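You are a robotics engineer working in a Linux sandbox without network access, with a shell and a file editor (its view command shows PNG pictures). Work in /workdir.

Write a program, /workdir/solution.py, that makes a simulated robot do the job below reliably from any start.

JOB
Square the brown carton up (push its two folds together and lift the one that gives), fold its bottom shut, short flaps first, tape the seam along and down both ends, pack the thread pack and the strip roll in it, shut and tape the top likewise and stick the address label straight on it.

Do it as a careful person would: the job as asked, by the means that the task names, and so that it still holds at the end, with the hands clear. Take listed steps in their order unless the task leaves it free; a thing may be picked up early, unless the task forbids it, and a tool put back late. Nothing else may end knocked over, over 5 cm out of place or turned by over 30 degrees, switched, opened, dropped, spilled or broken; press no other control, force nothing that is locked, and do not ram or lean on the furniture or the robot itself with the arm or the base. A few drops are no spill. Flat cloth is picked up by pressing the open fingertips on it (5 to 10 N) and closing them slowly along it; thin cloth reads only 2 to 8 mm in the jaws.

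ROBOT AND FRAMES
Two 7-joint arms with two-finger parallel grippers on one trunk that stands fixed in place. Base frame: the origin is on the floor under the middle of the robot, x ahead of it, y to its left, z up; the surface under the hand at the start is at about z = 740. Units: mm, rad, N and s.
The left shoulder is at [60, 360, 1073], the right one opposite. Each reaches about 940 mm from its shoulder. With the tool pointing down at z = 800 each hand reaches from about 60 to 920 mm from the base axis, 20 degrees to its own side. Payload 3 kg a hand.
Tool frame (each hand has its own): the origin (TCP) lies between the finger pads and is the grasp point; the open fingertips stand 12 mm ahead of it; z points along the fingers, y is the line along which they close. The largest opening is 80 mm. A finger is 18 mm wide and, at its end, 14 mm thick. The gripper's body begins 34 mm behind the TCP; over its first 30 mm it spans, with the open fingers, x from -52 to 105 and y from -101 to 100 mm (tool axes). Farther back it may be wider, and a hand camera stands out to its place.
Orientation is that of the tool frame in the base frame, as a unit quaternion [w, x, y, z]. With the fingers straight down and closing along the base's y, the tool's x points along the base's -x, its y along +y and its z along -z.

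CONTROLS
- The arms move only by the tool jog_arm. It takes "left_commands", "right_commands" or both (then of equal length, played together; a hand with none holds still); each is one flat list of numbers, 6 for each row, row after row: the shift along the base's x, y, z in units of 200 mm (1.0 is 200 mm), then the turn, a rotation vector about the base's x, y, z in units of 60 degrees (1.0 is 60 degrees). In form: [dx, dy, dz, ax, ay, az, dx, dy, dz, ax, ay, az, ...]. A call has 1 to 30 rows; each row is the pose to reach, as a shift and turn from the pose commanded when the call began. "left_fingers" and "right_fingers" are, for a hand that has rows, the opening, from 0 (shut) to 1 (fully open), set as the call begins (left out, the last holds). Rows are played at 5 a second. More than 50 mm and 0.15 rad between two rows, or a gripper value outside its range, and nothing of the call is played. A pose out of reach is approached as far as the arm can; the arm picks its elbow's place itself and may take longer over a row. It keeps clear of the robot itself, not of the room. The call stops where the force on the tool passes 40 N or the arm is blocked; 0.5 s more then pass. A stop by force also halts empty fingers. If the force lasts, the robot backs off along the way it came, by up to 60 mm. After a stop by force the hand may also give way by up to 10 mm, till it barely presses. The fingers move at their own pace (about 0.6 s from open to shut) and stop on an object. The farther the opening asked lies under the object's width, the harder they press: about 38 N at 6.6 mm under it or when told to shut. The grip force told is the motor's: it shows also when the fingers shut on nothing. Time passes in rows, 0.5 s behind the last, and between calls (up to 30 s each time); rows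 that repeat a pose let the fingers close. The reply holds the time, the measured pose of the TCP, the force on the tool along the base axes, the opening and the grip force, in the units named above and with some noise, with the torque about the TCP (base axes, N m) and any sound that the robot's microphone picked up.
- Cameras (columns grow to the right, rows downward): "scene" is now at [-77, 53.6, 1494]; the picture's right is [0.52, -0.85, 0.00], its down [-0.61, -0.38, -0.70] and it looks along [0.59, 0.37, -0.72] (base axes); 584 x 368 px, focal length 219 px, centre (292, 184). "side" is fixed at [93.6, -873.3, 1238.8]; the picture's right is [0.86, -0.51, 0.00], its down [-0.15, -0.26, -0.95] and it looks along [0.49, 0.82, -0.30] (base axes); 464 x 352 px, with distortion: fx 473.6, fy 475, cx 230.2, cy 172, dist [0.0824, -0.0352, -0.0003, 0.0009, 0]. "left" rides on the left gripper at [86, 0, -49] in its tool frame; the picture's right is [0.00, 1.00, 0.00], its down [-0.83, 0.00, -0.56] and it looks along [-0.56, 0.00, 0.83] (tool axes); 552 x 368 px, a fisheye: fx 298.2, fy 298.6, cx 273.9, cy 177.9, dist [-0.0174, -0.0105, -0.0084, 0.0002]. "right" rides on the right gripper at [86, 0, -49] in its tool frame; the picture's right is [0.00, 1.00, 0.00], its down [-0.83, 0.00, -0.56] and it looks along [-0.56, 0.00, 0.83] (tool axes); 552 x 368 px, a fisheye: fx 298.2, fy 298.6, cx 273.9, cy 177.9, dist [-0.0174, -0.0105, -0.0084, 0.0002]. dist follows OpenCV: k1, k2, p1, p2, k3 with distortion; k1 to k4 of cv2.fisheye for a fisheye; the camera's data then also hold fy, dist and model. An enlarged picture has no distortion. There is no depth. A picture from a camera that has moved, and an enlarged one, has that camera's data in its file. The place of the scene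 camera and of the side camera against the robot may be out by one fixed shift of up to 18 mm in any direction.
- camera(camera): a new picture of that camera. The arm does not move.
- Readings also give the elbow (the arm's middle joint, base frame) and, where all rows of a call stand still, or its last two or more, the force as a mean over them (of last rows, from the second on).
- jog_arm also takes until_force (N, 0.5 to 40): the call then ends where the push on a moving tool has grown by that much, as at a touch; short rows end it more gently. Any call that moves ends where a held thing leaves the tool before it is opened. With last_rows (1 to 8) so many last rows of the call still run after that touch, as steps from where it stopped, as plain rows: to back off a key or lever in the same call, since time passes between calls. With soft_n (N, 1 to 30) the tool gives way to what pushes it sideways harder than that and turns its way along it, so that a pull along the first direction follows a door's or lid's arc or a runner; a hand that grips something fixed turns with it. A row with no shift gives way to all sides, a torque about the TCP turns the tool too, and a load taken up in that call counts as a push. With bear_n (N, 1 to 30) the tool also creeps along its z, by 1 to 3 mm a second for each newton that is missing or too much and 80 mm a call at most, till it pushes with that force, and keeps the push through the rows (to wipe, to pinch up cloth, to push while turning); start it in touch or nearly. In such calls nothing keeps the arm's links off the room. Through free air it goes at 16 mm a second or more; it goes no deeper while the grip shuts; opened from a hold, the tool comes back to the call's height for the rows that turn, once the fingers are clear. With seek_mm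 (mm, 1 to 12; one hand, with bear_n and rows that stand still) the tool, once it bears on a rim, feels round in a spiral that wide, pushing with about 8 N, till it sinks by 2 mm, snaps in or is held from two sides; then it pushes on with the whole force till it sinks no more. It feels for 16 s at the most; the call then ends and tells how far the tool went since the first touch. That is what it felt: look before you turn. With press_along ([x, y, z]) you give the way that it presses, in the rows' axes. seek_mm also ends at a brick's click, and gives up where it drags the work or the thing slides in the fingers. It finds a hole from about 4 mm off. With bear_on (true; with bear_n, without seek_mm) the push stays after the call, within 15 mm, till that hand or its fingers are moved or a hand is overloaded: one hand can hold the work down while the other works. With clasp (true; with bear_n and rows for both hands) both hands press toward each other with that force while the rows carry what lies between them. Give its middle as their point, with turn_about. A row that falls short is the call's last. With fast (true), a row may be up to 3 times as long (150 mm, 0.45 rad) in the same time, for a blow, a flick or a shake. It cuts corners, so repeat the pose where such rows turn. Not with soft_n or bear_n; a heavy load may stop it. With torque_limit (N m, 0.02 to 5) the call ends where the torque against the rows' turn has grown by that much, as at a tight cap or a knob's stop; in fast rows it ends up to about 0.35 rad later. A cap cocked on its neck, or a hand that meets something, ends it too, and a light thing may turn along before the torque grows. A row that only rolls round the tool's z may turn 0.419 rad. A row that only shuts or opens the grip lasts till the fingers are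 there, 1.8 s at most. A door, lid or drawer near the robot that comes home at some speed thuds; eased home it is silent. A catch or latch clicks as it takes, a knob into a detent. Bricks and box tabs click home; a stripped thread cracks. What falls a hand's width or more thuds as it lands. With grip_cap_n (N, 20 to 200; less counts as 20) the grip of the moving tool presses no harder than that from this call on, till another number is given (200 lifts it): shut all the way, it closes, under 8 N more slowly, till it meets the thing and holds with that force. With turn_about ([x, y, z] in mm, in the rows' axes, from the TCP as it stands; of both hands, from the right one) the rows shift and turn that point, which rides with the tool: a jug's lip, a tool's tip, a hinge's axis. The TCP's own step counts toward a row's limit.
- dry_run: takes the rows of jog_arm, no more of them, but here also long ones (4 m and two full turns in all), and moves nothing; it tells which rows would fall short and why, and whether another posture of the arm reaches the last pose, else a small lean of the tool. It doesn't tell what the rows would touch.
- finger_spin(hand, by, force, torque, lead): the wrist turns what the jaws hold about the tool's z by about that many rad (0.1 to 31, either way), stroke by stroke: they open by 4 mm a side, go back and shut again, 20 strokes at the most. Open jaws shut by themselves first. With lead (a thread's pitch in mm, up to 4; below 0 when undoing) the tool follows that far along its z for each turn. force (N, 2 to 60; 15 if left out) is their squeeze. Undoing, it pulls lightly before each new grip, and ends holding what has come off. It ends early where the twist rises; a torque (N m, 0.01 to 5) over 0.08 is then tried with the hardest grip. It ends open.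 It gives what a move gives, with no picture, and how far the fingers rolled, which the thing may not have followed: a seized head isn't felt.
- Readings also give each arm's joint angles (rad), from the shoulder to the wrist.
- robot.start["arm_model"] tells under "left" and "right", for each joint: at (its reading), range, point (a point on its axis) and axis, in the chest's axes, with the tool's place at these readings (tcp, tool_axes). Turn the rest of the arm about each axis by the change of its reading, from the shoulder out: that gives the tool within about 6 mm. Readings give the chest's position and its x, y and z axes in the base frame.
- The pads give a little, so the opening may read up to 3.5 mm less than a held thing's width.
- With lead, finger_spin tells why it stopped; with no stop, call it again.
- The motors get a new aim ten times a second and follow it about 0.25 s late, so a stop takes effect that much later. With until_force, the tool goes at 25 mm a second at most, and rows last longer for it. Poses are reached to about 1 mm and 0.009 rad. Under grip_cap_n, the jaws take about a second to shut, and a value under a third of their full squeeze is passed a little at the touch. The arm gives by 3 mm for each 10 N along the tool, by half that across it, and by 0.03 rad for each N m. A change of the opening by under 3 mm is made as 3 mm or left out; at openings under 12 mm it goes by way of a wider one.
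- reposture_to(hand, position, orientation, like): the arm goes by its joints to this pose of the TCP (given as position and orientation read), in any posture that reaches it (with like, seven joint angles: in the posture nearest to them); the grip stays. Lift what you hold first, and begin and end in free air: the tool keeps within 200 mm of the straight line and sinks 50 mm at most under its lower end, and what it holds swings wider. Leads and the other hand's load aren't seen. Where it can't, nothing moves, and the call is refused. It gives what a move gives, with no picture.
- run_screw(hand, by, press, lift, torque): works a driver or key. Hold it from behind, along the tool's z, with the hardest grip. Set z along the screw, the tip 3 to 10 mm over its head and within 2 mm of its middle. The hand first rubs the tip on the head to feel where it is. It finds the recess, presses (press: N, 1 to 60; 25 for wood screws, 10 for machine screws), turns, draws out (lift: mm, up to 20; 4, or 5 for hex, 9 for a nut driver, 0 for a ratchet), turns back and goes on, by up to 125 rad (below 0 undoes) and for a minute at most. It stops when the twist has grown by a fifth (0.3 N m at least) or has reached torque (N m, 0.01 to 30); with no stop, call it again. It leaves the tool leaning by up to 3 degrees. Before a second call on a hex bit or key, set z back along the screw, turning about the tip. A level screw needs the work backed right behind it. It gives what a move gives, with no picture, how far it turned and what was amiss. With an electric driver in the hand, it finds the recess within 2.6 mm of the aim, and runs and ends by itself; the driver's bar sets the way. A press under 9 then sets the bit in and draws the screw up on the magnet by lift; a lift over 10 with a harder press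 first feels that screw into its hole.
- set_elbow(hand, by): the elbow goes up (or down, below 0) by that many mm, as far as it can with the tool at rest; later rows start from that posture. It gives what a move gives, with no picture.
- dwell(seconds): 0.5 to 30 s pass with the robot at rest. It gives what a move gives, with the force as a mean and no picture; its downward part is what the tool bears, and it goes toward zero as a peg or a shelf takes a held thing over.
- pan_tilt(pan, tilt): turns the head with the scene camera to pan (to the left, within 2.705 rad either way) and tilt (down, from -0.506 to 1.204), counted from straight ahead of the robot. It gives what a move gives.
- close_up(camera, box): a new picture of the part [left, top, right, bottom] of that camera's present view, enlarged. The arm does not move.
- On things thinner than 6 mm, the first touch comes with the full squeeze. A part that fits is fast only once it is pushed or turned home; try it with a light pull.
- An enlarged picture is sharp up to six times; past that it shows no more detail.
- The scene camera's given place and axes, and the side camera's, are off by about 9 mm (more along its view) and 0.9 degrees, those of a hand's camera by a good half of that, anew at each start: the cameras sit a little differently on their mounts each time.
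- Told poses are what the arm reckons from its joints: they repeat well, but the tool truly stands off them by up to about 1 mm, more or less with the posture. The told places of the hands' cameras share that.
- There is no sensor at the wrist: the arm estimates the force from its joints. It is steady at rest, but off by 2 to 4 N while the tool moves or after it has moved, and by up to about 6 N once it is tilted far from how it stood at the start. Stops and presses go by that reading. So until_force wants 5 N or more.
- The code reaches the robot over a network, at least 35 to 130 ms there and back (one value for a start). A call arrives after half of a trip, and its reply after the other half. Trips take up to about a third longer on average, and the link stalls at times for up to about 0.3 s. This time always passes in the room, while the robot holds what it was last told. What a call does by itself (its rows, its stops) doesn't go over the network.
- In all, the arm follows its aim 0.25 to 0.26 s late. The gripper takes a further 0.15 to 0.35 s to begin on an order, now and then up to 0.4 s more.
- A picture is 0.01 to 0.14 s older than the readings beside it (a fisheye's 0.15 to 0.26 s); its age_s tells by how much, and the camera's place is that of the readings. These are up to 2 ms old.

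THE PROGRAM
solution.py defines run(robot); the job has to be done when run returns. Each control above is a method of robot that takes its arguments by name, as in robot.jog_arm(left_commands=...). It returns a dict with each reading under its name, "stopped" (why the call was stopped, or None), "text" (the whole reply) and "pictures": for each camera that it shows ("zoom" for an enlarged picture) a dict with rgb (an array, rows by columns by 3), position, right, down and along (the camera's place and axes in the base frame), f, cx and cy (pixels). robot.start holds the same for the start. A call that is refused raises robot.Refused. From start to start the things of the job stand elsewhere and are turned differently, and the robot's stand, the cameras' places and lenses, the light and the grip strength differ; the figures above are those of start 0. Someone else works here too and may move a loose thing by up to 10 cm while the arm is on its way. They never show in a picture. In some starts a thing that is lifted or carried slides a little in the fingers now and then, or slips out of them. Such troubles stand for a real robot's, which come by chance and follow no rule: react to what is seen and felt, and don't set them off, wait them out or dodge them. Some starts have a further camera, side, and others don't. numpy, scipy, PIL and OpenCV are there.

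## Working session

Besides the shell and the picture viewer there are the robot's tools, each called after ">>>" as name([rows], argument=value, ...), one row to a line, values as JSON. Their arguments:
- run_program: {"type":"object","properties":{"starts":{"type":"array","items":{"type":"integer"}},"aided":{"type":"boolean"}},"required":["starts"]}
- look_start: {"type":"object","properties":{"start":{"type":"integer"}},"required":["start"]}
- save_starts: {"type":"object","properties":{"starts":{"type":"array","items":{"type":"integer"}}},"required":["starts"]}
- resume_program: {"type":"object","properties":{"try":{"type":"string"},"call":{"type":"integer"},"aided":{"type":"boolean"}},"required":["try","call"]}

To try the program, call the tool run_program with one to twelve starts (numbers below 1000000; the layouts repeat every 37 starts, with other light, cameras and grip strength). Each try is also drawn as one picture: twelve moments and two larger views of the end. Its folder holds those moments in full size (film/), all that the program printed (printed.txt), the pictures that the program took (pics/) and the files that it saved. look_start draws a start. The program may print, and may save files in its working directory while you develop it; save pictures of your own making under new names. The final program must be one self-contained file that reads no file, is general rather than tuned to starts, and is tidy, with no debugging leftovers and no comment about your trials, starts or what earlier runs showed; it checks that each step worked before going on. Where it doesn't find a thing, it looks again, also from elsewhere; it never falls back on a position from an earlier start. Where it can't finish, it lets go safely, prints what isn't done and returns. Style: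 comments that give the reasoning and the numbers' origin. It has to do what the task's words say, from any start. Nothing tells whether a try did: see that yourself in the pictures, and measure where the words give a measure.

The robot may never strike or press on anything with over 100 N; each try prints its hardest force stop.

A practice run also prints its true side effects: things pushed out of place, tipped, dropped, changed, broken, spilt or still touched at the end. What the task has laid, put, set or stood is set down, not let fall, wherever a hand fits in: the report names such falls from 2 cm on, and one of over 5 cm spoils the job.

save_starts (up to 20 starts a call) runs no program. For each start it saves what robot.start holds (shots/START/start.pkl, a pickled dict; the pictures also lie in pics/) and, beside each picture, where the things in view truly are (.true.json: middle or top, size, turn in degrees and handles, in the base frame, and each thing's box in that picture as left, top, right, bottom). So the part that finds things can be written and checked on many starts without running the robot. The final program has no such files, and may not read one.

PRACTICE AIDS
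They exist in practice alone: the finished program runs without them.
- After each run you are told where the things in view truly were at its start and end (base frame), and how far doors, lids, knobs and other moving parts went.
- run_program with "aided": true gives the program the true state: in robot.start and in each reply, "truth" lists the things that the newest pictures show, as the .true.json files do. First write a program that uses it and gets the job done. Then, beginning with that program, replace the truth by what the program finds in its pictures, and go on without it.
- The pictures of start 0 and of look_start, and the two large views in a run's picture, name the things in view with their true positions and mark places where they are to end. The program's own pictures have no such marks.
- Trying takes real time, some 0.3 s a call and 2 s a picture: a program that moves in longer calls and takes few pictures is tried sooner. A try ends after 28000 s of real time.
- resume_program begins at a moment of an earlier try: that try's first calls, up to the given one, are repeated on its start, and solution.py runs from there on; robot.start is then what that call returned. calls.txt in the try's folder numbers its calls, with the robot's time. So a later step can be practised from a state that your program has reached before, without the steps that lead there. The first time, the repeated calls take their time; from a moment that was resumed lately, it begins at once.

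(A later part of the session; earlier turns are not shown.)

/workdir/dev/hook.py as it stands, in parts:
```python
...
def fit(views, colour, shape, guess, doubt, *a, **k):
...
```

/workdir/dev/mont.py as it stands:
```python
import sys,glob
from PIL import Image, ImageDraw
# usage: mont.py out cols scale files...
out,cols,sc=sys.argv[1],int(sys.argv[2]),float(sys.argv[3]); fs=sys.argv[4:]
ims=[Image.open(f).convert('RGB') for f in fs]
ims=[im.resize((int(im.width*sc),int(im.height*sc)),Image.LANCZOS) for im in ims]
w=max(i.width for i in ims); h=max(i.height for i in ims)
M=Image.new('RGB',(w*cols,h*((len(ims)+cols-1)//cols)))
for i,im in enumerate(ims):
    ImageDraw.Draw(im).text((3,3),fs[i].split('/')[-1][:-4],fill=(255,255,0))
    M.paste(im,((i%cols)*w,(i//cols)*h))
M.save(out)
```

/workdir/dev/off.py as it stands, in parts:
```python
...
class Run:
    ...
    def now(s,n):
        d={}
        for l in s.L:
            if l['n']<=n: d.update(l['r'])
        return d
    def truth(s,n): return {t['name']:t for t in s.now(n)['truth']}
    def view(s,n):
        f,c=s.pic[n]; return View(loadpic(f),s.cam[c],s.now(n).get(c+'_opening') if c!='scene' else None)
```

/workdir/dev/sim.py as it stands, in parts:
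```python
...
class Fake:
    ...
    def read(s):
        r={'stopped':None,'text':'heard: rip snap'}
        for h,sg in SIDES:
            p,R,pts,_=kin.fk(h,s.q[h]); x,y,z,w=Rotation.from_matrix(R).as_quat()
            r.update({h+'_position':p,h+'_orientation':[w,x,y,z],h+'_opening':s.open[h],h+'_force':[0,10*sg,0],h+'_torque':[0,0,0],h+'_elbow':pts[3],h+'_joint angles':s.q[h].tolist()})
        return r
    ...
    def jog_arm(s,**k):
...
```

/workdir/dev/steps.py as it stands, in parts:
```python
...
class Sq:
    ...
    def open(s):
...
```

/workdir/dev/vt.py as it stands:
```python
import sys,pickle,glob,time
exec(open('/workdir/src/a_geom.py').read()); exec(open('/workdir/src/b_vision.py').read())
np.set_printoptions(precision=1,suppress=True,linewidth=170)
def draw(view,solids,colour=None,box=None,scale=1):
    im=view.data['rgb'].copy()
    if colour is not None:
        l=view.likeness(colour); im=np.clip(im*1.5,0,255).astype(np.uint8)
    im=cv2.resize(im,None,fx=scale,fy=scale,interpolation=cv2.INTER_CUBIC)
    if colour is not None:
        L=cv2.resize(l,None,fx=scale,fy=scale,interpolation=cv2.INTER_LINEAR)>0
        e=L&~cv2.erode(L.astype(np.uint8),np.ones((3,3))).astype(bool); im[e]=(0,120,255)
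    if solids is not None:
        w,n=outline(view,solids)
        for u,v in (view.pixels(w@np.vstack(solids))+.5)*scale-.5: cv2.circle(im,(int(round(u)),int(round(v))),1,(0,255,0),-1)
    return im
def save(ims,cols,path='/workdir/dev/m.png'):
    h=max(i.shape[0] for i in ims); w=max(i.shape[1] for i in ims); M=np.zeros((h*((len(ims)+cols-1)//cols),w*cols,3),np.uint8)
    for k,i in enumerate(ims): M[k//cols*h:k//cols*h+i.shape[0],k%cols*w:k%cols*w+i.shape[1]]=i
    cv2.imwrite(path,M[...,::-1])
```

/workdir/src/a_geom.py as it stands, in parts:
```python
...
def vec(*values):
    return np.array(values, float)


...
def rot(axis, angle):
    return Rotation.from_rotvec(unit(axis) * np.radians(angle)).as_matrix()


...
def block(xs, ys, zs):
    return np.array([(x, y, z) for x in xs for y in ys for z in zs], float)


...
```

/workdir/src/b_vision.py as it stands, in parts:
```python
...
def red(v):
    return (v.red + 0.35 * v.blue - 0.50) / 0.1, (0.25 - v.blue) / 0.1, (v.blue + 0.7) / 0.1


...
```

```bash
cd /workdir && R=runs/103_start1017; python3 dev/mont.py /tmp/m.png 3 0.8 $R/fit_261.png $R/fit_287.png $R/fit_497.png $R/fit_522.png $R/fit_575.png runs/103_start1007/fit_477.png; python3 - <<'E'
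exec(open('dev/off.py').read())
R=Run('103_start1017')
for n in (261,287,497,522,575):
    print(n,R.truth(n).get('red tape gun'),R.now(n)['right_position'],R.now(n)['right_grip_force'])
E
```

```text
261 {'name': 'red tape gun', 'centre': [655.0, -175.0, 1076.0], 'size': [307.0, 125.0, 58.0], 'yaw': -165.0, 'tilt': 84, 'foot_top_z': [908.0, 1243.0], 'handles': [[678.0, -165.0, 1167.0]]} [656.8, -189.9, 1120.0] 20.2
287 {'name': 'red tape gun', 'centre': [659.0, -188.0, 1084.0], 'size': [307.0, 125.0, 58.0], 'yaw': -180.0, 'tilt': 90, 'foot_top_z': [918.0, 1250.0], 'handles': [[683.0, -188.0, 1176.0]]} [656.9, -190.3, 1120.4] 19.7
497 {'name': 'red tape gun', 'centre': [659.0, -187.0, 1084.0], 'size': [307.0, 125.0, 58.0], 'yaw': -179.0, 'tilt': 90, 'foot_top_z': [918.0, 1250.0], 'handles': [[682.0, -186.0, 1176.0]]} [656.8, -189.5, 1120.4] 19.9
522 {'name': 'red tape gun', 'centre': [658.0, -186.0, 1083.0], 'size': [307.0, 125.0, 58.0], 'yaw': -180.0, 'tilt': 90, 'foot_top_z': [918.0, 1249.0], 'handles': [[682.0, -186.0, 1175.0]]} [657.0, -189.2, 1120.3] 19.8
575 {'name': 'red tape gun', 'centre': [659.0, -187.0, 1085.0], 'size': [307.0, 125.0, 58.0], 'yaw': 179.0, 'tilt': 90, 'foot_top_z': [919.0, 1250.0], 'handles': [[683.0, -188.0, 1177.0]]} [657.4, -189.8, 1120.5] 19.3
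```

View /tmp/m.png

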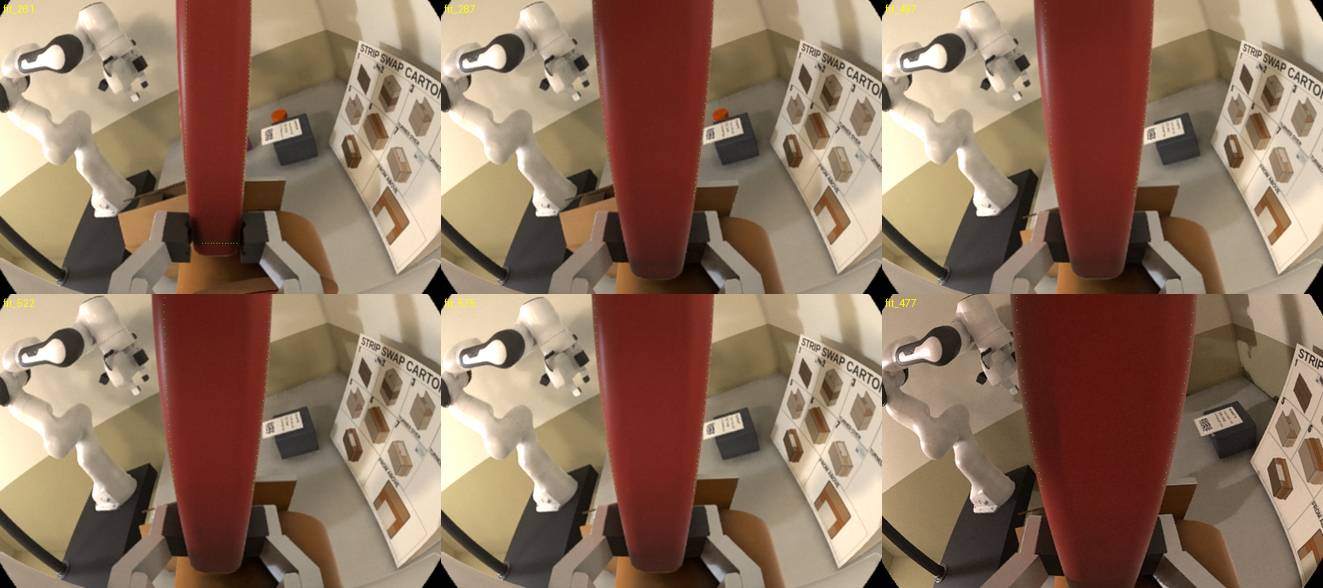

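```bash
cd /workdir && cat > dev/seat_t.py <<'E'
exec(open('dev/off.py').read())
import re,sys
np.set_printoptions(precision=1,suppress=True)
def handle_red(v): return (v.red + 0.8 * v.blue - 0.25) / 0.1, (0.25 - v.blue) / 0.1
def closed(v): return cv2.morphologyEx(np.min(red(v),axis=0), cv2.MORPH_CLOSE, np.ones((1, 25))),
handle = block((-11, 120), (-11, 11), (-11, 11))
for d in sorted(glob.glob('runs/090_*')+glob.glob('runs/103_*')):
    R=Run(d.split('/')[1]); out=[]
    for n,(f,c) in R.pic.items():
        now=R.now(n)
        if c=='right' and 21<now['right_opening']<23.5 and abs(now['right_position'][1]+190)<8 and now['right_position'][2]>1100:
            w,x,y,z=now['right_orientation']; turn=Rotation.from_quat([x,y,z,w]).as_matrix(); position=vec(*now['right_position'])
            shape=lambda n:[position + (handle @ rot(Z, -n[2]) @ rot(Y, -n[0]) + (0, n[3], n[1])) @ turn.T]
            v=R.view(n); g=R.truth(n).get('red tape gun')
            t=''
            if g:
                h=(vec(*g['handles'][0])-position)@turn; c=(vec(*g['centre'])-position)@turn
                sw=np.degrees(np.arctan2(c[2]-h[2],h[0]-c[0])); t='true %.1f %.1f'%(sw,h[2]+h[0]*np.tan(np.radians(sw)))
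            print(d[5:],n,t,*['%s %.2f'%(a[:2],s) for a,s in (fit([v],col,shape,np.zeros(4),(10,10,5,5),(40,24,12,6,4,4)) for col in (red,handle_red,closed))])
E
OMP_NUM_THREADS=1 python3 dev/seat_t.py
```

```text
090_start13 287 true 0.1 1.2 [0.2 0.9] 1.00 [-0.4 -1.1] 0.96 [0.2 0.8] 0.98
090_start13 498 true -0.1 0.5 [0.2 0.8] 1.00 [-0.5 -1.3] 0.98 [0.2 0.8] 1.00
090_start14 306 true 7.3 8.2 [8.5 9.1] 0.77 [7.5 6.5] 0.90 [8.5 9.2] 0.75
090_start18 268 true 1.5 1.2 [0.  0.3] 0.82 [ 0.5 -0.3] 0.98 [0.  0.3] 0.80
090_start18 510 true 1.1 1.6 [-0.2  0.8] 0.87 [0.2 0.1] 1.00 [-0.2  0.8] 0.87
090_start2 261 true 0.4 0.7 [1.  0.7] 1.00 [ 0.3 -1.5] 1.00 [1.  0.7] 1.00
090_start2 530 true 0.2 1.3 [1.  1.2] 1.00 [ 0.4 -0.9] 1.00 [1.  1.2] 1.00
090_start20 333 true 0.5 1.9 [0.5 0.9] 0.98 [ 0.2 -1.1] 0.98 [0.6 1. ] 0.97
090_start20 547 true 4.9 3.1 [6.2 2.8] 1.00 [5.5 0.2] 1.00 [6.2 2.8] 1.00
090_start21 312 true -0.5 0.9 [0.6 1.6] 0.98 [-0.  -0.6] 0.98 [0.6 1.5] 0.94
090_start21 523 true 0.1 0.8 [1.1 1.5] 1.00 [ 0.4 -0.8] 1.00 [1.1 1.5] 1.00
090_start22 265 true 0.1 0.8 [-1.   1.3] 0.97 [-0.5  0.2] 0.96 [-1.   1.3] 0.97
090_start22 476 true -0.0 1.3 [-1.2  1.2] 1.00 [-0.7  0.3] 1.00 [-1.2  1.2] 1.00
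090_start25 308 true 0.2 1.1 [ 0.9 -0.2] 0.98 [-0.2 -2.8] 0.98 [ 0.6 -0.6] 0.93
090_start25 581 true -0.1 0.9 [0.9 0.2] 0.98 [ 0.4 -1.7] 1.00 [0.9 0.2] 0.98
090_start26 389 true 0.1 1.0 [0.2 0.6] 0.97 [-0.8 -1.8] 0.91 [0.2 0.6] 0.95
090_start26 605 true -0.2 1.1 [0.2 0.5] 0.95 [-0.6 -1.8] 0.89 [0.2 0.5] 0.95
090_start27 302 true -0.0 0.9 [0.4 1.2] 1.00 [-0.4 -1.3] 1.00 [0.4 1.2] 1.00
090_start27 513 true 0.5 1.5 [0.8 1.8] 1.00 [ 0.2 -0.5] 1.00 [0.8 1.8] 1.00
090_start29 303 true -0.0 0.7 [-0.8  0.3] 1.00 [-0.9 -0.9] 0.93 [-0.8  0.3] 1.00
090_start29 514 true 0.1 1.0 [-0.8 -0.1] 1.00 [-0.9 -1.2] 0.93 [-0.8 -0. ] 0.98
090_start32 264 true -0.0 1.6 [-1.1  3.5] 1.00 [-1.1  2.3] 1.00 [-1.1  3.6] 0.95
090_start32 514 true -0.6 1.3 [-1.2  3.3] 1.00 [-1.1  2.1] 1.00 [-1.2  3.3] 1.00
103_start1007 266 true -0.5 1.2 [-1.4 -0.1] 1.00 [-1. -1.] 0.97 [-1.4 -0.1] 1.00
103_start1007 271 true 0.1 1.8 [-1.4 -0.1] 1.00 [-1.1 -1. ] 1.00 [-1.4 -0.1] 1.00
103_start1007 477 true -0.1 1.0 [-0.4 -0.4] 0.95 [-0.4 -1.6] 1.00 [-0.4 -0.4] 0.95
103_start1007 482 true -0.1 0.8 [-1.  -1.1] 1.00 [-0.4 -1.7] 1.00 [-1.  -1.1] 1.00
103_start1017 261 true -6.2 19.3 [-16.9  17.6] 0.70 [-8.  18.1] 0.86 [-6.9 21.7] 0.73
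103_start1017 287 true 0.2 2.3 [-0.5  2.8] 0.85 [-0.9  1.2] 1.00 [-0.5  2.9] 0.85
103_start1017 292 true 0.2 2.4 [-0.4  3. ] 0.85 [-1.   1.2] 1.00 [-0.4  3. ] 0.85
103_start1017 497 true -0.4 2.8 [-5.1  0. ] 0.73 [-0.7  2.1] 1.00 [-0.3  3.8] 0.82
103_start1017 522 true 0.2 3.2 [-6.4 -0.9] 0.77 [-0.5  2.1] 1.00 [-0.2  3.6] 0.84
103_start1017 575 true 0.5 2.5 [0. 3.] 0.84 [-0.3  1.4] 1.00 [-0.  3.] 0.87
103_start1017 580 true -0.1 2.7 [-0.1  2.9] 0.84 [-0.5  1.2] 1.00 [-0.2  2.8] 0.84
```

```bash
cd /workdir && sed -i 's/handle = block((-11, 120), (-11, 11), (-11, 11))/handle = block((-11, 120), (-11.5, 11.5), (-11.5, 11.5))/; s/for col in (red,handle_red,closed)/for col in (handle_red,)/' dev/seat_t.py && OMP_NUM_THREADS=1 python3 dev/seat_t.py | awk '{print $4,$5,$6,$7,$8,$9}' | tr '\n' ';'
cat > solution.py <<'E'
import numpy as np
def run(robot):
    s=robot.start; print(s['left_position'],s['left_orientation'],s['left_force'],s['left_opening'])
    r=robot.camera(camera='left'); r=robot.camera(camera='scene')
    for t in r['truth']:
        if 'carton' in t['name'] or 'roll' in t['name'] or 'pack' in t['name']: print(t['name'],t['centre'],t.get('yaw'),t.get('now'))
    for i in range(12):
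        r=robot.jog_arm(left_commands=[0,0,-5/200,0,0,0]); print(r['left_position'],r['left_force'],r['stopped'])
        if i>5:
            r=robot.camera(camera='left'); print([ (t['name'][13:],t['now']) for t in r['truth'] if 'top flap' in t['name']])
        if r['stopped']: break
E
```

```text
0.1 1.2 [-0.5 1. ] 0.96;-0.1 0.5 [-0.5 0.9] 0.98 ;7.3 8.2 [7.5 8.6] 0.92 ;1.5 1.2 [0.4 1.7] 1.00 ;1.1 1.6 [0.2 2.2] 1.00 ;0.4 0.7 [0.2 0.4] 1.00 ;0.2 1.3 [0.3 1.1] 1.00 ;0.5 1.9 [0.2 1.4] 0.98 ;4.9 3.1 [5.5 2.3] 1.00 ;-0.5 0.9 [-0.1 1.5] 0.96 ;0.1 0.8 [0.3 1.3] 0.98 ;0.1 0.8 [-0.6 2.6] 0.97 ;-0.0 1.3 [-0.8 2.6] 1.00 ;0.2 1.1 [-0.2 -0.8] 1.00 ;-0.1 0.9 [0.4 0.3] 0.98 ;0.1 1.0 [-1. 0.1] 0.93 ;-0.2 1.1 [-0.6 0.4] 0.90 ;-0.0 0.9 [-0.4 0.9] 1.00 ;0.5 1.5 [0.1 1.6] 1.00 ;-0.0 0.7 [-0.9 1.2] 0.92 ;0.1 1.0 [-0.8 0.9] 0.91 ;-0.0 1.6 [-1.1 4.7] 0.98 ;-0.6 1.3 [-1.2 4.5] 1.00 ;-0.5 1.2 [-1. 0.9] 0.98 ;0.1 1.8 [-1.1 0.8] 1.00 ;-0.1 1.0 [-0.4 0.1] 1.00 ;-0.1 0.8 [-0.6 -0. ] 1.00;-6.2 19.3 [-8.1 21.7] 0.86 ;0.2 2.3 [-1. 3.7] 1.00 ;0.2 2.4 [-1. 3.7] 1.00 ;-0.4 2.8 [-0.7 4.6] 1.00 ;0.2 3.2 [-0.5 4.6] 1.00 ;0.5 2.5 [-0.3 3.9] 1.00 ;-0.1 2.7 [-0.5 3.7] 1.00 ;
```

>>> resume_program(try="102_start1007", call=495, aided=true)

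```text
start 1007: the program crashed; ended at 951 s after 2 calls; force stops 0; side effects: swap gun is still touched; picture: runs/104_start1007/film.png
truly, at the start (base frame, mm): brown carton middle [690.0, -12.0, 742.0], turned -82.0 degrees; thread pack middle [696.0, 313.0, 765.0], turned -117.0 degrees; brown carton inside top [650.0, -17.0, 813.0], turned -82.0 degrees; strip roll middle [648.0, 175.0, 765.0], turned -115.0 degrees; address label middle [846.0, 242.0, 815.0], turned -95.0 degrees; brown carton back bottom flap middle [629.0, -162.0, 751.0], turned to 0.0 degrees (shut 90.0, open 0.0); brown carton right bottom flap middle [637.0, -191.0, 744.0], turned to -0.0 degrees (shut 90.0, open 0.0); brown carton back wall middle [710.0, -150.0, 751.0], turned to 178.0 degrees (shut 90.0, open 0.0); brown carton right wall middle [714.0, -180.0, 744.0], turned to 2.0 degrees (shut 90.0, open 0.0); brown carton front bottom flap middle [609.0, -23.0, 742.0], turned to 0.0 degrees (shut 90.0, open 0.0); brown carton left bottom flap middle [609.0, 7.0, 748.0], turned to 0.0 degrees (shut 90.0, open 0.0); brown carton back top flap middle [790.0, -138.0, 751.0], turned to 0.0 degrees (shut 90.0, open 0.0); red tape gun middle [732.0, -389.0, 769.0], turned 0.0 degrees; brown carton left wall middle [685.0, 18.0, 748.0], turned to 2.0 degrees (shut 90.0, open 0.0); brown carton front top flap middle [770.0, 0.0, 742.0], turned to 0.0 degrees (shut 90.0, open 0.0); brown carton left top flap middle [762.0, 29.0, 748.0], turned to 0.0 degrees (shut 90.0, open 0.0)
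truly, at the end (base frame, mm): brown carton middle [443.0, 135.0, 787.0], turned 0.0 degrees; thread pack middle [486.0, 74.0, 772.0], turned -179.0 degrees; brown carton inside top [443.0, 63.0, 748.0], turned 0.0 degrees; strip roll middle [402.0, 52.0, 773.0], turned 49.0 degrees; address label middle [846.0, 242.0, 815.0], turned -95.0 degrees; red tape gun middle [659.0, -189.0, 1085.0], turned -180.0 degrees; brown carton left top flap middle [378.0, 64.0, 831.0], turned to 87.4 degrees (shut 90.0, open 0.0); brown carton front top flap middle [443.0, 108.0, 857.0], turned to 47.5 degrees (shut 90.0, open 0.0); brown carton back top flap middle [445.0, 18.0, 856.0], turned to 49.5 degrees (shut 90.0, open 0.0); brown carton left wall middle [342.0, 63.0, 787.0], turned to 88.8 degrees (shut 90.0, open 0.0); brown carton right top flap middle [510.0, 62.0, 831.0], turned to 87.6 degrees (shut 90.0, open 0.0); brown carton back wall middle [445.0, -9.0, 787.0], turned to 91.2 degrees (shut 90.0, open 0.0); brown carton left bottom flap middle [378.0, 64.0, 746.0], turned to 89.9 degrees (shut 90.0, open 0.0); brown carton front bottom flap middle [443.0, 99.0, 742.0], turned to 90.2 degrees (shut 90.0, open 0.0); brown carton back bottom flap middle [445.0, 27.0, 742.0], turned to 90.2 degrees (shut 90.0, open 0.0); brown carton right wall middle [546.0, 62.0, 787.0], turned to 88.8 degrees (shut 90.0, open 0.0)
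truly, parts that move: brown carton back bottom flap turns from 90 (shut) to 0 (open) degrees: 0 at the start, -0.2 to 90.4 on the way, 90.2 at the end; brown carton right bottom flap turns from 90 (shut) to 0 (open) degrees: -0 at the start, -0 to 160.5 on the way, 89.9 at the end; brown carton back wall turns from 90 (shut) to 0 (open) degrees: 178 at the start, 45.5 to 178 on the way, 91.2 at the end; brown carton right wall turns from 90 (shut) to 0 (open) degrees: 2 at the start, 2 to 134.5 on the way, 88.8 at the end; brown carton front bottom flap turns from 90 (shut) to 0 (open) degrees: 0 at the start, 0 to 90.4 on the way, 90.2 at the end; brown carton left bottom flap turns from 90 (shut) to 0 (open) degrees: 0 at the start, 0 to 170 on the way, 89.9 at the end; brown carton back top flap turns from 90 (shut) to 0 (open) degrees: 0 at the start, -97.9 to 90.3 on the way, 49.5 at the end; brown carton left wall turns from 90 (shut) to 0 (open) degrees: 2 at the start, 2 to 134.5 on the way, 88.8 at the end
[378.1, 63.3, 900.2] [-0.001, 0.006, 1.0, 0.0] [1.7, -2.1, -0.5] 69.6
brown carton [443.0, 135.0, 787.0] 0.0 None
thread pack [486.0, 74.0, 772.0] -179.0 None
Traceback (most recent call last):
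  File "solution.py", line 6, in run
    if 'carton' in t['name'] or 'roll' in t['name'] or 'pack' in t['name']: print(t['name'],t['centre'],t.get('yaw'),t.get('now'))
                                                                                            ~^^^^^^^^^^
KeyError: 'centre'
```

```bash
cd /workdir && cat > solution.py <<'E'
import numpy as np
def run(robot):
    def fl():
        r=robot.camera(camera='left'); return [ (t['name'][13:18],t['now']) for t in r['truth'] if 'top flap' in t['name'] and 'now' in t]
    for k in range(3):
        r=robot.jog_arm(left_commands=[v for i in range(7) for v in (0,0,-5*(i+1)/200,0,0,0)]); print(r['left_position'],r['left_force'],r['left_opening'],r['stopped'],fl())
        if r['stopped']: break
        r=robot.jog_arm(left_commands=[v for i in range(5) for v in (0,0,-5*(i+1)/200,0,0,0)]); print(r['left_position'],r['left_force'],r['left_opening'],r['stopped'],fl())
        if r['stopped']: break
        r=robot.jog_arm(left_commands=[v for i in range(6) for v in (0,0,10*(i+1)/200,0,0,0)]); print(fl())
E
```

```text
(no output)
```

>>> resume_program(try="102_start1007", call=495, aided=true)

```text
start 1007: the program ran to its end; ended at 967 s after 18 calls; force stops 0; side effects: swap gun is still touched; picture: runs/105_start1007/film.png
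truly, at the start (base frame, mm): brown carton middle [690.0, -12.0, 742.0], turned -82.0 degrees; thread pack middle [696.0, 313.0, 765.0], turned -117.0 degrees; brown carton inside top [650.0, -17.0, 813.0], turned -82.0 degrees; strip roll middle [648.0, 175.0, 765.0], turned -115.0 degrees; address label middle [846.0, 242.0, 815.0], turned -95.0 degrees; brown carton back bottom flap middle [629.0, -162.0, 751.0], turned to 0.0 degrees (shut 90.0, open 0.0); brown carton right bottom flap middle [637.0, -191.0, 744.0], turned to -0.0 degrees (shut 90.0, open 0.0); brown carton back wall middle [710.0, -150.0, 751.0], turned to 178.0 degrees (shut 90.0, open 0.0); brown carton right wall middle [714.0, -180.0, 744.0], turned to 2.0 degrees (shut 90.0, open 0.0); brown carton front bottom flap middle [609.0, -23.0, 742.0], turned to 0.0 degrees (shut 90.0, open 0.0); brown carton left bottom flap middle [609.0, 7.0, 748.0], turned to 0.0 degrees (shut 90.0, open 0.0); brown carton back top flap middle [790.0, -138.0, 751.0], turned to 0.0 degrees (shut 90.0, open 0.0); red tape gun middle [732.0, -389.0, 769.0], turned 0.0 degrees; brown carton left wall middle [685.0, 18.0, 748.0], turned to 2.0 degrees (shut 90.0, open 0.0); brown carton front top flap middle [770.0, 0.0, 742.0], turned to 0.0 degrees (shut 90.0, open 0.0); brown carton left top flap middle [762.0, 29.0, 748.0], turned to 0.0 degrees (shut 90.0, open 0.0)
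truly, at the end (base frame, mm): brown carton middle [443.0, 134.0, 787.0], turned 0.0 degrees; thread pack middle [485.0, 74.0, 772.0], turned -179.0 degrees; address label middle [846.0, 242.0, 815.0], turned -95.0 degrees; red tape gun middle [659.0, -189.0, 1085.0], turned -180.0 degrees; brown carton left top flap middle [377.0, 64.0, 831.0], turned to 87.5 degrees (shut 90.0, open 0.0); brown carton front top flap middle [442.0, 108.0, 857.0], turned to 48.4 degrees (shut 90.0, open 0.0); brown carton back top flap middle [444.0, 18.0, 856.0], turned to 49.5 degrees (shut 90.0, open 0.0); brown carton left wall middle [342.0, 63.0, 787.0], turned to 88.9 degrees (shut 90.0, open 0.0); brown carton right top flap middle [510.0, 61.0, 831.0], turned to 87.6 degrees (shut 90.0, open 0.0); brown carton back wall middle [444.0, -9.0, 787.0], turned to 91.1 degrees (shut 90.0, open 0.0); brown carton right wall middle [545.0, 62.0, 787.0], turned to 88.9 degrees (shut 90.0, open 0.0); brown carton right bottom flap middle [510.0, 61.0, 746.0], turned to 89.8 degrees (shut 90.0, open 0.0); carton leaflet middle [966.0, -79.0, 873.0], turned -93.0 degrees
truly, parts that move: brown carton back bottom flap turns from 90 (shut) to 0 (open) degrees: 0 at the start, 0 to 0 on the way, 0 at the end; brown carton right bottom flap turns from 90 (shut) to 0 (open) degrees: -0 at the start, -0 to 89.9 on the way, 89.8 at the end; brown carton back wall turns from 90 (shut) to 0 (open) degrees: 178 at the start, 91.1 to 178 on the way, 91.1 at the end; brown carton right wall turns from 90 (shut) to 0 (open) degrees: 2 at the start, 2 to 88.9 on the way, 88.9 at the end; brown carton front bottom flap turns from 90 (shut) to 0 (open) degrees: 0 at the start, 0 to 0 on the way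, 0 at the end; brown carton left bottom flap turns from 90 (shut) to 0 (open) degrees: 0 at the start, 0 to 0 on the way, 0 at the end; brown carton back top flap turns from 90 (shut) to 0 (open) degrees: 0 at the start, 0 to 90.3 on the way, 49.5 at the end; brown carton left wall turns from 90 (shut) to 0 (open) degrees: 2 at the start, 2 to 88.9 on the way, 88.9 at the end
[378.9, 62.9, 867.0] [-0.8, -2.0, 4.5] 69.6 None [('left ', 88.3), ('front', 62.6), ('back ', 62.9), ('right', 88.3)]
[378.8, 62.8, 847.2] [-2.9, 0.5, 20.6] 68.0 None [('left ', 90.0), ('front', 90.3), ('back ', 90.3), ('right', 90.0)]
[('left ', 87.4), ('front', 47.9), ('back ', 49.5), ('right', 87.6)]
[378.5, 62.9, 867.1] [2.8, -1.1, 5.7] 69.6 None [('left ', 88.3), ('front', 62.1), ('back ', 62.2), ('right', 88.3)]
[378.6, 62.6, 847.2] [-0.8, 1.6, 20.9] 68.3 None [('left ', 90.0), ('front', 90.3), ('back ', 90.3), ('right', 90.0)]
[('left ', 87.5), ('front', 48.2), ('back ', 49.5), ('right', 87.6)]
[378.8, 63.0, 867.2] [2.3, -1.7, 5.5] 69.6 None [('left ', 88.3), ('front', 62.2), ('back ', 62.5), ('right', 88.3)]
[378.8, 62.7, 847.2] [-2.0, -0.3, 21.8] 68.0 None [('left ', 90.0), ('front', 90.3), ('back ', 90.3), ('right', 90.0)]
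[('left ', 87.5), ('front', 48.4), ('back ', 49.5), ('right', 87.6)]
```

```bash
cd /workdir && cat > solution.py <<'E'
import numpy as np
def run(robot):
    print(robot.start['text'][:900])
    r=robot.camera(camera='left'); print([ (t['name'][13:],t.get('now'),t.get('centre')) for t in r['truth'] if 'carton' in t['name']])
    r=robot.camera(camera='scene')
    print(' '*2500)
E
sed -n 490,500p runs/102_start1007/calls.txt; head -3 runs/102_start1007/calls.txt
```

```text
490 943.8 s jog_arm
491 945.8 s reposture_to
492 946.9 s dwell
493 946.9 s camera
494 949.1 s reposture_to
495 950.5 s jog_arm
496 953.7 s jog_arm
497 955.2 s jog_arm
498 957.2 s jog_arm
499 958.4 s jog_arm
500 960.3 s reposture_to
1 1.1 s pan_tilt
2 2.7 s reposture_to
3 4.6 s reposture_to
```

>>> resume_program(try="102_start1007", call=496, aided=true)

```text
start 1007: the program ran to its end; ended at 954 s after 2 calls; force stops 1, the hardest at 40 N; side effects: swap carton back top is still touched; swap carton front top is still touched; swap gun is still touched; picture: runs/106_start1007/film.png
truly, at the start (base frame, mm): brown carton middle [690.0, -12.0, 742.0], turned -82.0 degrees; thread pack middle [696.0, 313.0, 765.0], turned -117.0 degrees; brown carton inside top [650.0, -17.0, 813.0], turned -82.0 degrees; strip roll middle [648.0, 175.0, 765.0], turned -115.0 degrees; address label middle [846.0, 242.0, 815.0], turned -95.0 degrees; brown carton back bottom flap middle [629.0, -162.0, 751.0], turned to 0.0 degrees (shut 90.0, open 0.0); brown carton right bottom flap middle [637.0, -191.0, 744.0], turned to -0.0 degrees (shut 90.0, open 0.0); brown carton back wall middle [710.0, -150.0, 751.0], turned to 178.0 degrees (shut 90.0, open 0.0); brown carton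 right wall middle [714.0, -180.0, 744.0], turned to 2.0 degrees (shut 90.0, open 0.0); brown carton front bottom flap middle [609.0, -23.0, 742.0], turned to 0.0 degrees (shut 90.0, open 0.0); brown carton left bottom flap middle [609.0, 7.0, 748.0], turned to 0.0 degrees (shut 90.0, open 0.0); brown carton back top flap middle [790.0, -138.0, 751.0], turned to 0.0 degrees (shut 90.0, open 0.0); red tape gun middle [732.0, -389.0, 769.0], turned 0.0 degrees; brown carton left wall middle [685.0, 18.0, 748.0], turned to 2.0 degrees (shut 90.0, open 0.0); brown carton front top flap middle [770.0, 0.0, 742.0], turned to 0.0 degrees (shut 90.0, open 0.0); brown carton left top flap middle [762.0, 29.0, 748.0], turned to 0.0 degrees (shut 90.0, open 0.0)
truly, at the end (base frame, mm): brown carton middle [443.0, 135.0, 787.0], turned 0.0 degrees; thread pack middle [486.0, 74.0, 772.0], turned -179.0 degrees; address label middle [846.0, 242.0, 815.0], turned -95.0 degrees; brown carton left top flap middle [378.0, 64.0, 829.0], turned to 89.5 degrees (shut 90.0, open 0.0); red tape gun middle [659.0, -189.0, 1085.0], turned -180.0 degrees; brown carton left wall middle [342.0, 63.0, 787.0], turned to 88.8 degrees (shut 90.0, open 0.0); brown carton front top flap middle [443.0, 99.0, 835.0], turned to 86.2 degrees (shut 90.0, open 0.0); brown carton back top flap middle [445.0, 26.0, 835.0], turned to 86.3 degrees (shut 90.0, open 0.0); brown carton back wall middle [445.0, -9.0, 787.0], turned to 91.2 degrees (shut 90.0, open 0.0); brown carton right top flap middle [510.0, 62.0, 829.0], turned to 89.5 degrees (shut 90.0, open 0.0); carton leaflet middle [966.0, -79.0, 873.0], turned -93.0 degrees
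truly, parts that move: brown carton back bottom flap turns from 90 (shut) to 0 (open) degrees: 0 at the start, 0 to 0 on the way, 0 at the end; brown carton right bottom flap turns from 90 (shut) to 0 (open) degrees: -0 at the start, -0 to 89.9 on the way, 89.9 at the end; brown carton back wall turns from 90 (shut) to 0 (open) degrees: 178 at the start, 91.2 to 178 on the way, 91.2 at the end; brown carton right wall turns from 90 (shut) to 0 (open) degrees: 2 at the start, 2 to 88.8 on the way, 88.8 at the end; brown carton front bottom flap turns from 90 (shut) to 0 (open) degrees: 0 at the start, 0 to 0 on the way, 0 at the end; brown carton left bottom flap turns from 90 (shut) to 0 (open) degrees: 0 at the start, 0 to 0 on the way, 0 at the end; brown carton back top flap turns from 90 (shut) to 0 (open) degrees: 0 at the start, 0 to 86.3 on the way, 86.3 at the end; brown carton left wall turns from 90 (shut) to 0 (open) degrees: 2 at the start, 2 to 88.8 on the way, 88.8 at the end
```

```bash
cd /workdir && head -c 2200 runs/106*/printed.txt; ls runs/106*/pics
```

```text
clock: 953.7
left_position: [379.0, 62.7, 849.6]
left_orientation: [0.0, 0.006, 1.0, 0.0]
left_force: [-2.2, -0.1, 9.4]
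left_torque: [0.19, -0.03, 0.06]
left_opening: 69.3
left_grip_force: 0.0
left_joint angles: [0.026, 0.161, 0.681, 2.608, -0.248, 0.421, 0.916]
left_elbow: [172.8, 304.9, 1375.0]
right_position: [656.1, -190.0, 1120.4]
right_orientation: [-0.594, 0.597, 0.38, 0.382]
right_force: [2.1, 0.5, -4.9]
right_torque: [0.04, -0.31, 0.13]
right_opening: 22.1
right_grip_force: 24.8
right_joint angles: [0.436, 0.361, -0.572, 1.93, 1.658, 1.77, 1.337]
right_elbow: [239.1, -325.9, 1344.0]
left joints allow a turn about the tool's z of: [5.236, -1.222]
chest position: [0.1, 0.0, 1072.9]
chest axes: [[1.0, 0.0, 0.0], [0.0, 1.0, 0.0], [0.0, 0.0, 1.0]]
head pan, tilt: [0.002, 0.848]
stops so far: 1, the hardest at 40 N
stopped in row 13 (left hand): the force on the tool passed its limit 
[('', None, [443.0, 135.0, 787.0]), ('left top flap', 89.5, [378.0, 64.0, 829.0]), ('left wall', 88.8, [342.0, 63.0, 787.0]), ('front top flap', 86.2, [443.0, 99.0, 835.0]), ('back top flap', 86.3, [445.0, 26.0, 835.0]), ('back wall', 91.2, [445.0, -9.0, 787.0]), ('right top flap', 89.5, [510.0, 62.0, 829.0]), ('t', None, [966.0, -79.0, 873.0])]
                                                                                                                                                                                                                                                                                                                                                                                                                                                                                                                                                                                                                                                                                                                                                                                                                                                                                                                                                                                       553_left.json
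553_left.png
554_scene.json
554_scene.png
```

```bash
cd /workdir && python3 - <<'E'
import json,glob,numpy as np
S={}
for f in glob.glob('runs/0[789]*/log.jsonl')+glob.glob('runs/103*/log.jsonl'):
    s=int(f.split('start')[1].split('/')[0])%37; T=S.setdefault(s,{})
    if len(T)>=3: continue
    for l in open(f):
        if '"truth"' not in l: continue
        for t in json.loads(l)['r'].get('truth',[]):
            if t['name'] in('carton leaflet','red tape gun','orange border strip') and (t['name'] not in T or (t['name'].startswith('orange') and t['centre'][1]>T[t['name']]['centre'][1])): T[t['name']]=t
for s,T in sorted(S.items()):
    L=T.get('carton leaflet'); g=T.get('red tape gun'); o=T.get('orange border strip')
    print(s,L and (L['centre'][:2],L['size'],L['tilt']),g and (g['handles'][0][:2],g['yaw']),o and o['centre'][:2])
E
sed -n 1,200p dev/sim.py | cut -c1-200
```

```text
0 ([1016.0, -9.0], [420.0, 193.0, 265.0], 0) ([689.0, -367.0], 0.0) [712.0, -610.0]
2 ([894.0, -76.0], [420.0, 193.0, 265.0], 0) ([675.0, -396.0], -1.0) [612.0, -610.0]
6 ([975.0, 44.0], [420.0, 193.0, 265.0], 0) ([547.0, -244.0], 5.0) [662.0, -510.0]
8 ([966.0, -79.0], [420.0, 193.0, 265.0], 0) ([638.0, -407.0], 0.0) [662.0, -610.0]
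13 ([844.0, -33.0], [420.0, 193.0, 265.0], 0) ([428.0, -319.0], -14.0) [562.0, -610.0]
14 ([953.0, -44.0], [420.0, 193.0, 265.0], 0) ([632.0, -439.0], 14.0) [662.0, -610.0]
15 ([782.0, -50.0], [420.0, 193.0, 265.0], 0) ([640.0, -384.0], -6.0) [562.0, -610.0]
18 ([930.0, 63.0], [420.0, 193.0, 265.0], 0) ([714.0, -293.0], 6.0) [612.0, -510.0]
20 ([879.0, -84.0], [420.0, 193.0, 265.0], 0) ([496.0, -328.0], 26.0) [562.0, -610.0]
21 ([918.0, -70.0], [420.0, 193.0, 265.0], 0) ([724.0, -387.0], -5.0) [612.0, -610.0]
22 ([962.0, 37.0], [420.0, 193.0, 265.0], 0) ([597.0, -355.0], 12.0) [712.0, -560.0]
25 ([810.0, -59.0], [420.0, 193.0, 265.0], 0) ([499.0, -371.0], 0.0) [562.0, -610.0]
26 ([884.0, -55.0], [420.0, 193.0, 265.0], 0) ([627.0, -368.0], -6.0) [562.0, -610.0]
27 ([871.0, -55.0], [420.0, 193.0, 265.0], 0) ([596.0, -385.0], -2.0) [562.0, -610.0]
29 ([984.0, -5.0], [420.0, 193.0, 265.0], 0) ([752.0, -384.0], 18.0) [662.0, -560.0]
32 ([1034.0, -5.0], [420.0, 193.0, 265.0], 0) ([698.0, -412.0], 27.0) [712.0, -560.0]
# kinematic dry run of src/*.py: sim.py [-v] starts...
import os,sys,glob,json,collections; sys.path.insert(0,'/workdir/dev')
import kin
from layouts import things2 as things
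def dbg(*a): pass
exec(''.join(open(f).read() for f in sorted(glob.glob('/workdir/src/*.py'))))
_gp=gun_pose
def gun_pose(r,l,length=ROLLER[0],seat=(0,0),force=None): return _gp(r,l,length,seat)
OFFSET=0
np.set_printoptions(precision=2,suppress=True,linewidth=200)
def near(h,pose,q0):
    q0=np.array(q0,float); q=q0.copy()
    for k in range(50):
        p,R,J,_=kin.jac(h,q); e=np.r_[(pose[0]-p)/1000,Rotation.from_matrix(pose[1]@R.T).as_rotvec()]
        Ji=J.T@np.linalg.inv(J@J.T+1e-4*np.eye(6)); dq=Ji@e; dq*=min(1,.4/max(np.abs(dq).max(),1e-9)); q=np.clip(q+dq,kin.LO[h],kin.HI[h])
        if np.abs(e).max()<1e-4: break
    return q
HAND=np.vstack([block((-31,31),(-80,-40,0,40,80),(-34,-100)),block((-16,16),(-101,101),(-34,-100)),block((60,105),(-20,20),(-34,-75)),drum(0,0,45,(-130,-200))[::3]])
def inside(P,c,yaw,lo,hi):
    q=(P-vec(c[0],c[1],0))@rot(Z,yaw); return np.linalg.norm(np.maximum(0,np.maximum(lo-q,q-hi)),axis=1).min()
class Fake:
    class Refused(Exception): pass
    def __init__(s,n):
        import pickle
        st=pickle.load(open(f'/workdir/shots/{n}/start.pkl','rb')); s.T=things(n); s.q={h:np.array(st[h+'_joint angles']) for h in BOTH}
        s.aim={h:kin.fk(h,s.q[h])[:2] for h in BOTH}; s.open={h:80 for h in BOTH}; s.rec=[]; s.job=None; s.start=s.read(); s.start['arm_model']=st['arm_model']; s.start['chest position']=[0,0,1073.1];
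        s.wall=max(526,max(s.T[k]['centre'][1] for k in('thread pack','strip roll'))+135)
    def read(s):
        r={'stopped':None,'text':'heard: rip snap'}
        for h,sg in SIDES:
            p,R,pts,_=kin.fk(h,s.q[h]); x,y,z,w=Rotation.from_matrix(R).as_quat()
            r.update({h+'_position':p,h+'_orientation':[w,x,y,z],h+'_opening':s.open[h],h+'_force':[0,10*sg,0],h+'_torque':[0,0,0],h+'_elbow':pts[3],h+'_joint angles':s.q[h].tolist()})
        return r
    def note(s,hands):
        f=sys._getframe(); st=[]
        while f:
            if isinstance(f.f_locals.get('self'),Job) and f.f_code.co_name[0]!='<': st.append((f.f_code.co_name,f.f_lineno))
            f=f.f_back
        d={'tag':'/'.join(n for n,_ in st[::-1][-2:]),'n':s.n}; K={h:kin.fk(h,s.q[h]) for h in BOTH}; C={}
        for h in BOTH:
            p,R,pts,_=K[h]; o=s.open[h]/2
            C[h]=np.vstack([HAND,block((-9,9),(-o-14,-o,o,o+14),(12,-15))])@R.T+p
        for h in hands:
            p,R,pts,_=K[h]; q=s.q[h]; m=np.minimum(q-kin.LO[h],kin.HI[h]-q)
            d[h[0]+'marg']=(m.min(),m.argmin()+1); d[h[0]+'err']=(-max(np.linalg.norm(p-s.aim[h][0]),100*np.linalg.norm(Rotation.from_matrix(R@s.aim[h][1].T).as_rotvec())),0)
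            if h==LEFT: d['wall']=min((s.wall-115-pts[2:4,1].max(),'elbow'),(s.wall-70-pts[4:,1].max(),'wrist'),(s.wall-C[h][:,1].max(),'hand'))
            gaps=[(999,'')]; W=s.job.where; name=st[0][0]
            for t,lo,hi in((PACK,(-53,-19,740),(53,19,790)),(ROLL,(-25,-25,740),(25,25,790)),(LABEL,(-34,-60,740),(86,60,815)),(LABEL,(-57,-38,810),(57,38,815)),(GUN,(-116,-11,740),(15,11,781)),(GUN,(
                if t in W and not any(v is t for v in s.job.held.values()) and getattr(s,'target',None) is not t and not (t is LABEL and 'label' in d['tag']):
                    gaps.append((inside(C[h],W[t],W[t][2],vec(*lo),vec(*hi)),t.name))
            if d['tag'].startswith('label') and h==LEFT:
                B=np.vstack([block((-31,0,31),range(-100,101,10),(-34,-60))])@R.T+p; gaps.append((inside(B,s.job.carton,s.job.carton[2],vec(-104,-74,740),vec(104,74,836)),'carton'))
            if h==RIGHT and s.job.held.get(RIGHT) is GUN and d['tag'].split('/')[-1] not in('tape','roll','lean_on'):
                G=(np.vstack([block((-192,-60),(-52,0),(-29,29)),block((-125,-12),(-31,83),(-29,29)),block((114,),(0,),(0,))])+(6,0,0))@R.T+p
                if p[2]>775: gaps.append((G[:,2].min()-731,'gun low')); gaps.append((inside(G,s.job.carton,0,vec(-104,-74,740),vec(104,74,955)),'gun at carton'))
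            t=s.T.get('carton leaflet')
            if t:
                a,b=t['size'][:2]; P=np.vstack([C[h],pts[4:]+vec(50,0,-30)]); q=(P-vec(*t['centre'][:2],0))@rot(Z,t['yaw']+90); hgt=t['size'][2]
                gaps.append((np.max([-(q[:,0]+b/2-(q[:,2]-740)*.52)*.89,np.abs(q[:,1])-a/2,q[:,2]-740-hgt,q[:,0]-b/2],axis=0).min(),'leaflet'))
            d[h[0]+'gap']=min(gaps)
        A=[np.vstack([C[h]]) for h in BOTH]; d['hands']=(np.linalg.norm(A[0][:,None]-A[1][None],axis=2).min(),'')
        d['q']={h:s.q[h].copy() for h in hands}; d['aim']={h:s.aim[h] for h in hands}; d['e']=K[LEFT][2][3]; s.rec.append(d)
    def jog_arm(s,**k):
        s.n+=1; hands=[h for h in BOTH if h+'_commands' in k]; a0=dict(s.aim); rows={h:np.reshape(k[h+'_commands'],(-1,6)) for h in hands}
        for h in hands:
            if h+'_fingers' in k:
                s.open[h]=k[h+'_fingers']*80
                if s.open[h]==0: s.open[h]=s.target.lies[0].width if getattr(s,'target',None) and s.target.hand==h else 3 if 'fold_bottom_sides' in s.rec[-1]['tag'] else .6
        for i in range(len(rows[hands[0]])):
            for h in hands:
                r=rows[h][i]; s.aim[h]=(a0[h][0]+r[:3]*200,Rotation.from_rotvec(r[3:]*np.pi/3).as_matrix()@a0[h][1]); s.q[h]=kin.ik(h,s.q[h],*s.aim[h],it=10)
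            if i%2==0 or i==len(rows[hands[0]])-1: s.note(hands)
        return s.read()
    def reposture_to(s,hand,position,orientation,like):
        s.n+=1; w,x,y,z=orientation; a=(vec(*position),Rotation.from_quat([x,y,z,w]).as_matrix()); q0=s.q[hand]; q1=near(hand,a,like)
        for k in np.linspace(0,1,9)[1:]:
            s.q[hand]=q0+(q1-q0)*k; s.aim[hand]=kin.fk(hand,s.q[hand])[:2] if k<1 else a; s.note([hand]); s.rec[-1]['tag']+='~'
        return s.read()
    def dwell(s,**k): return s.read()
    pan_tilt=set_elbow=dwell
class Blind:
    red=blue=light=np.zeros((9,9),'f')
    def pixels(s,p): return np.zeros(p.shape[:-1]+(2,))
    def likeness(s,c): return s.red
def simulate(n,steps=range(13),edge=0):
    global fit
    F=Fake(n); job=Job(F); F.job=job; T=F.T
    fit=lambda v,c,shape,guess,*a,**k:(np.array(guess,float),1.)
    job.view=lambda name:Blind()
    def survey(things,again=False):
        job.rest()
        for t in things:
            u=T[{'carton':'brown carton','tape gun':'red tape gun'}.get(t.name,t.name)]; c=vec(*u['centre'][:2]); y=u['yaw']; a=vec(cos(y),sin(y))
            job.where[t]=vec(*c+70*a,wrap(y+135)-45) if t is FLAT else vec(*vec(*u['handles'][0][:2])+56*a,y) if t is GUN else vec(*c,wrap(y+90)) if t is LABEL else vec(*c,wrap(y,180))
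    job.survey=survey; job.spot=lambda thing,**k:job.where[thing].copy()
    def overview():
        job.lift_clear([LEFT]); job.arms.hover(LEFT,vec(380,250,1230)); t=T['carton leaflet']; a,b=t['size'][:2]
        bad=footprint(FLAT.solids,[job.where[FLAT]])|footprint([block((-a/2,a/2),(-b/2,b/2),(0,))],[(*t['centre'][:2],t['yaw'])])|(CELLS[...,0]<330)|(CELLS[...,1]>F.wall)
        return ~bad,edge,F.wall
    job.overview=overview; take=job.take
    def take2(thing): F.target=thing; return take(thing)
    job.take=take2; rest=job.rest
    def rest2(*a): rest(*a); F.target=F.target if job.held else None
    job.rest=rest2; drag=job.drag
    def drag2(r): F.target=None; drag(r)
    job.drag=drag2; F.target=None
    for k in('check_gun','check_label','label_on','carton_between'):
        if hasattr(job,k): setattr(job,k,lambda *a,**k:True)
    ps=job.paper_share; job.paper_share=lambda p:(ps(p),0.55)[1]
    li=job.look_inside; job.look_inside=lambda t:(li(t),vec([-12,10,797]))[1]; job.seat=lambda:vec(float(os.environ.get('SW',0)),1)
    def yes(f): return lambda *a,**k:(f(*a,**k),True)[1]
    for k in('taped','labelled'):
        if hasattr(job,k): setattr(job,k,yes(getattr(job,k)))
    for i,(what,step) in enumerate(job.steps()):
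        if i>max(steps): break
        m=len(F.rec)
        try: step()
        except Trouble as e: print(n,'TROUBLE',what,e); break
        finally:
            for d in F.rec[m:]: d['tag']=d['tag'] if 'measure' in d['tag'] else '%d %s'%(i,d['tag'])
    return F
LIM={'wall':8,'lmarg':.06,'rmarg':.06,'lerr':-1.5,'rerr':-1.5,'lgap':6,'rgap':8,'hands':6}
def report(n,F,lim=LIM):
    W=collections.OrderedDict()
    for d in F.rec:
        if d['n']<3: continue
        for k,v in lim.items():
            if k in d and d[k][0]<v and d[k][0]<W.get((d['tag'],k),(1e9,))[0]: W[d['tag'],k]=(*d[k],d['n'],d['q'])
    return [(n,t,k,v) for (t,k),v in W.items()]
def one(a):
    n,last=a; F=simulate(n,range(last+1)); return report(n,F)
if __name__=='__main__':
    import multiprocessing as mp
    last=int(sys.argv[1]); S=[int(a) for a in sys.argv[2:]] or range(37); G=collections.OrderedDict()
    for R in mp.Pool().map(one,[(n,last) for n in S]):
        for n,t,k,v in R: G.setdefault((t,k),[]).append((v[0],n,v))
    for (t,k),L in G.items():
        L.sort(key=lambda x:x[0]); v=L[0][2]; h='right' if k[0]=='r' else 'left'
        print(t,k,'%.2f'%v[0],v[1],'#%d'%v[2],'starts',[x[1] for x in L][:5],len(L),v[3].get(h,''))
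```

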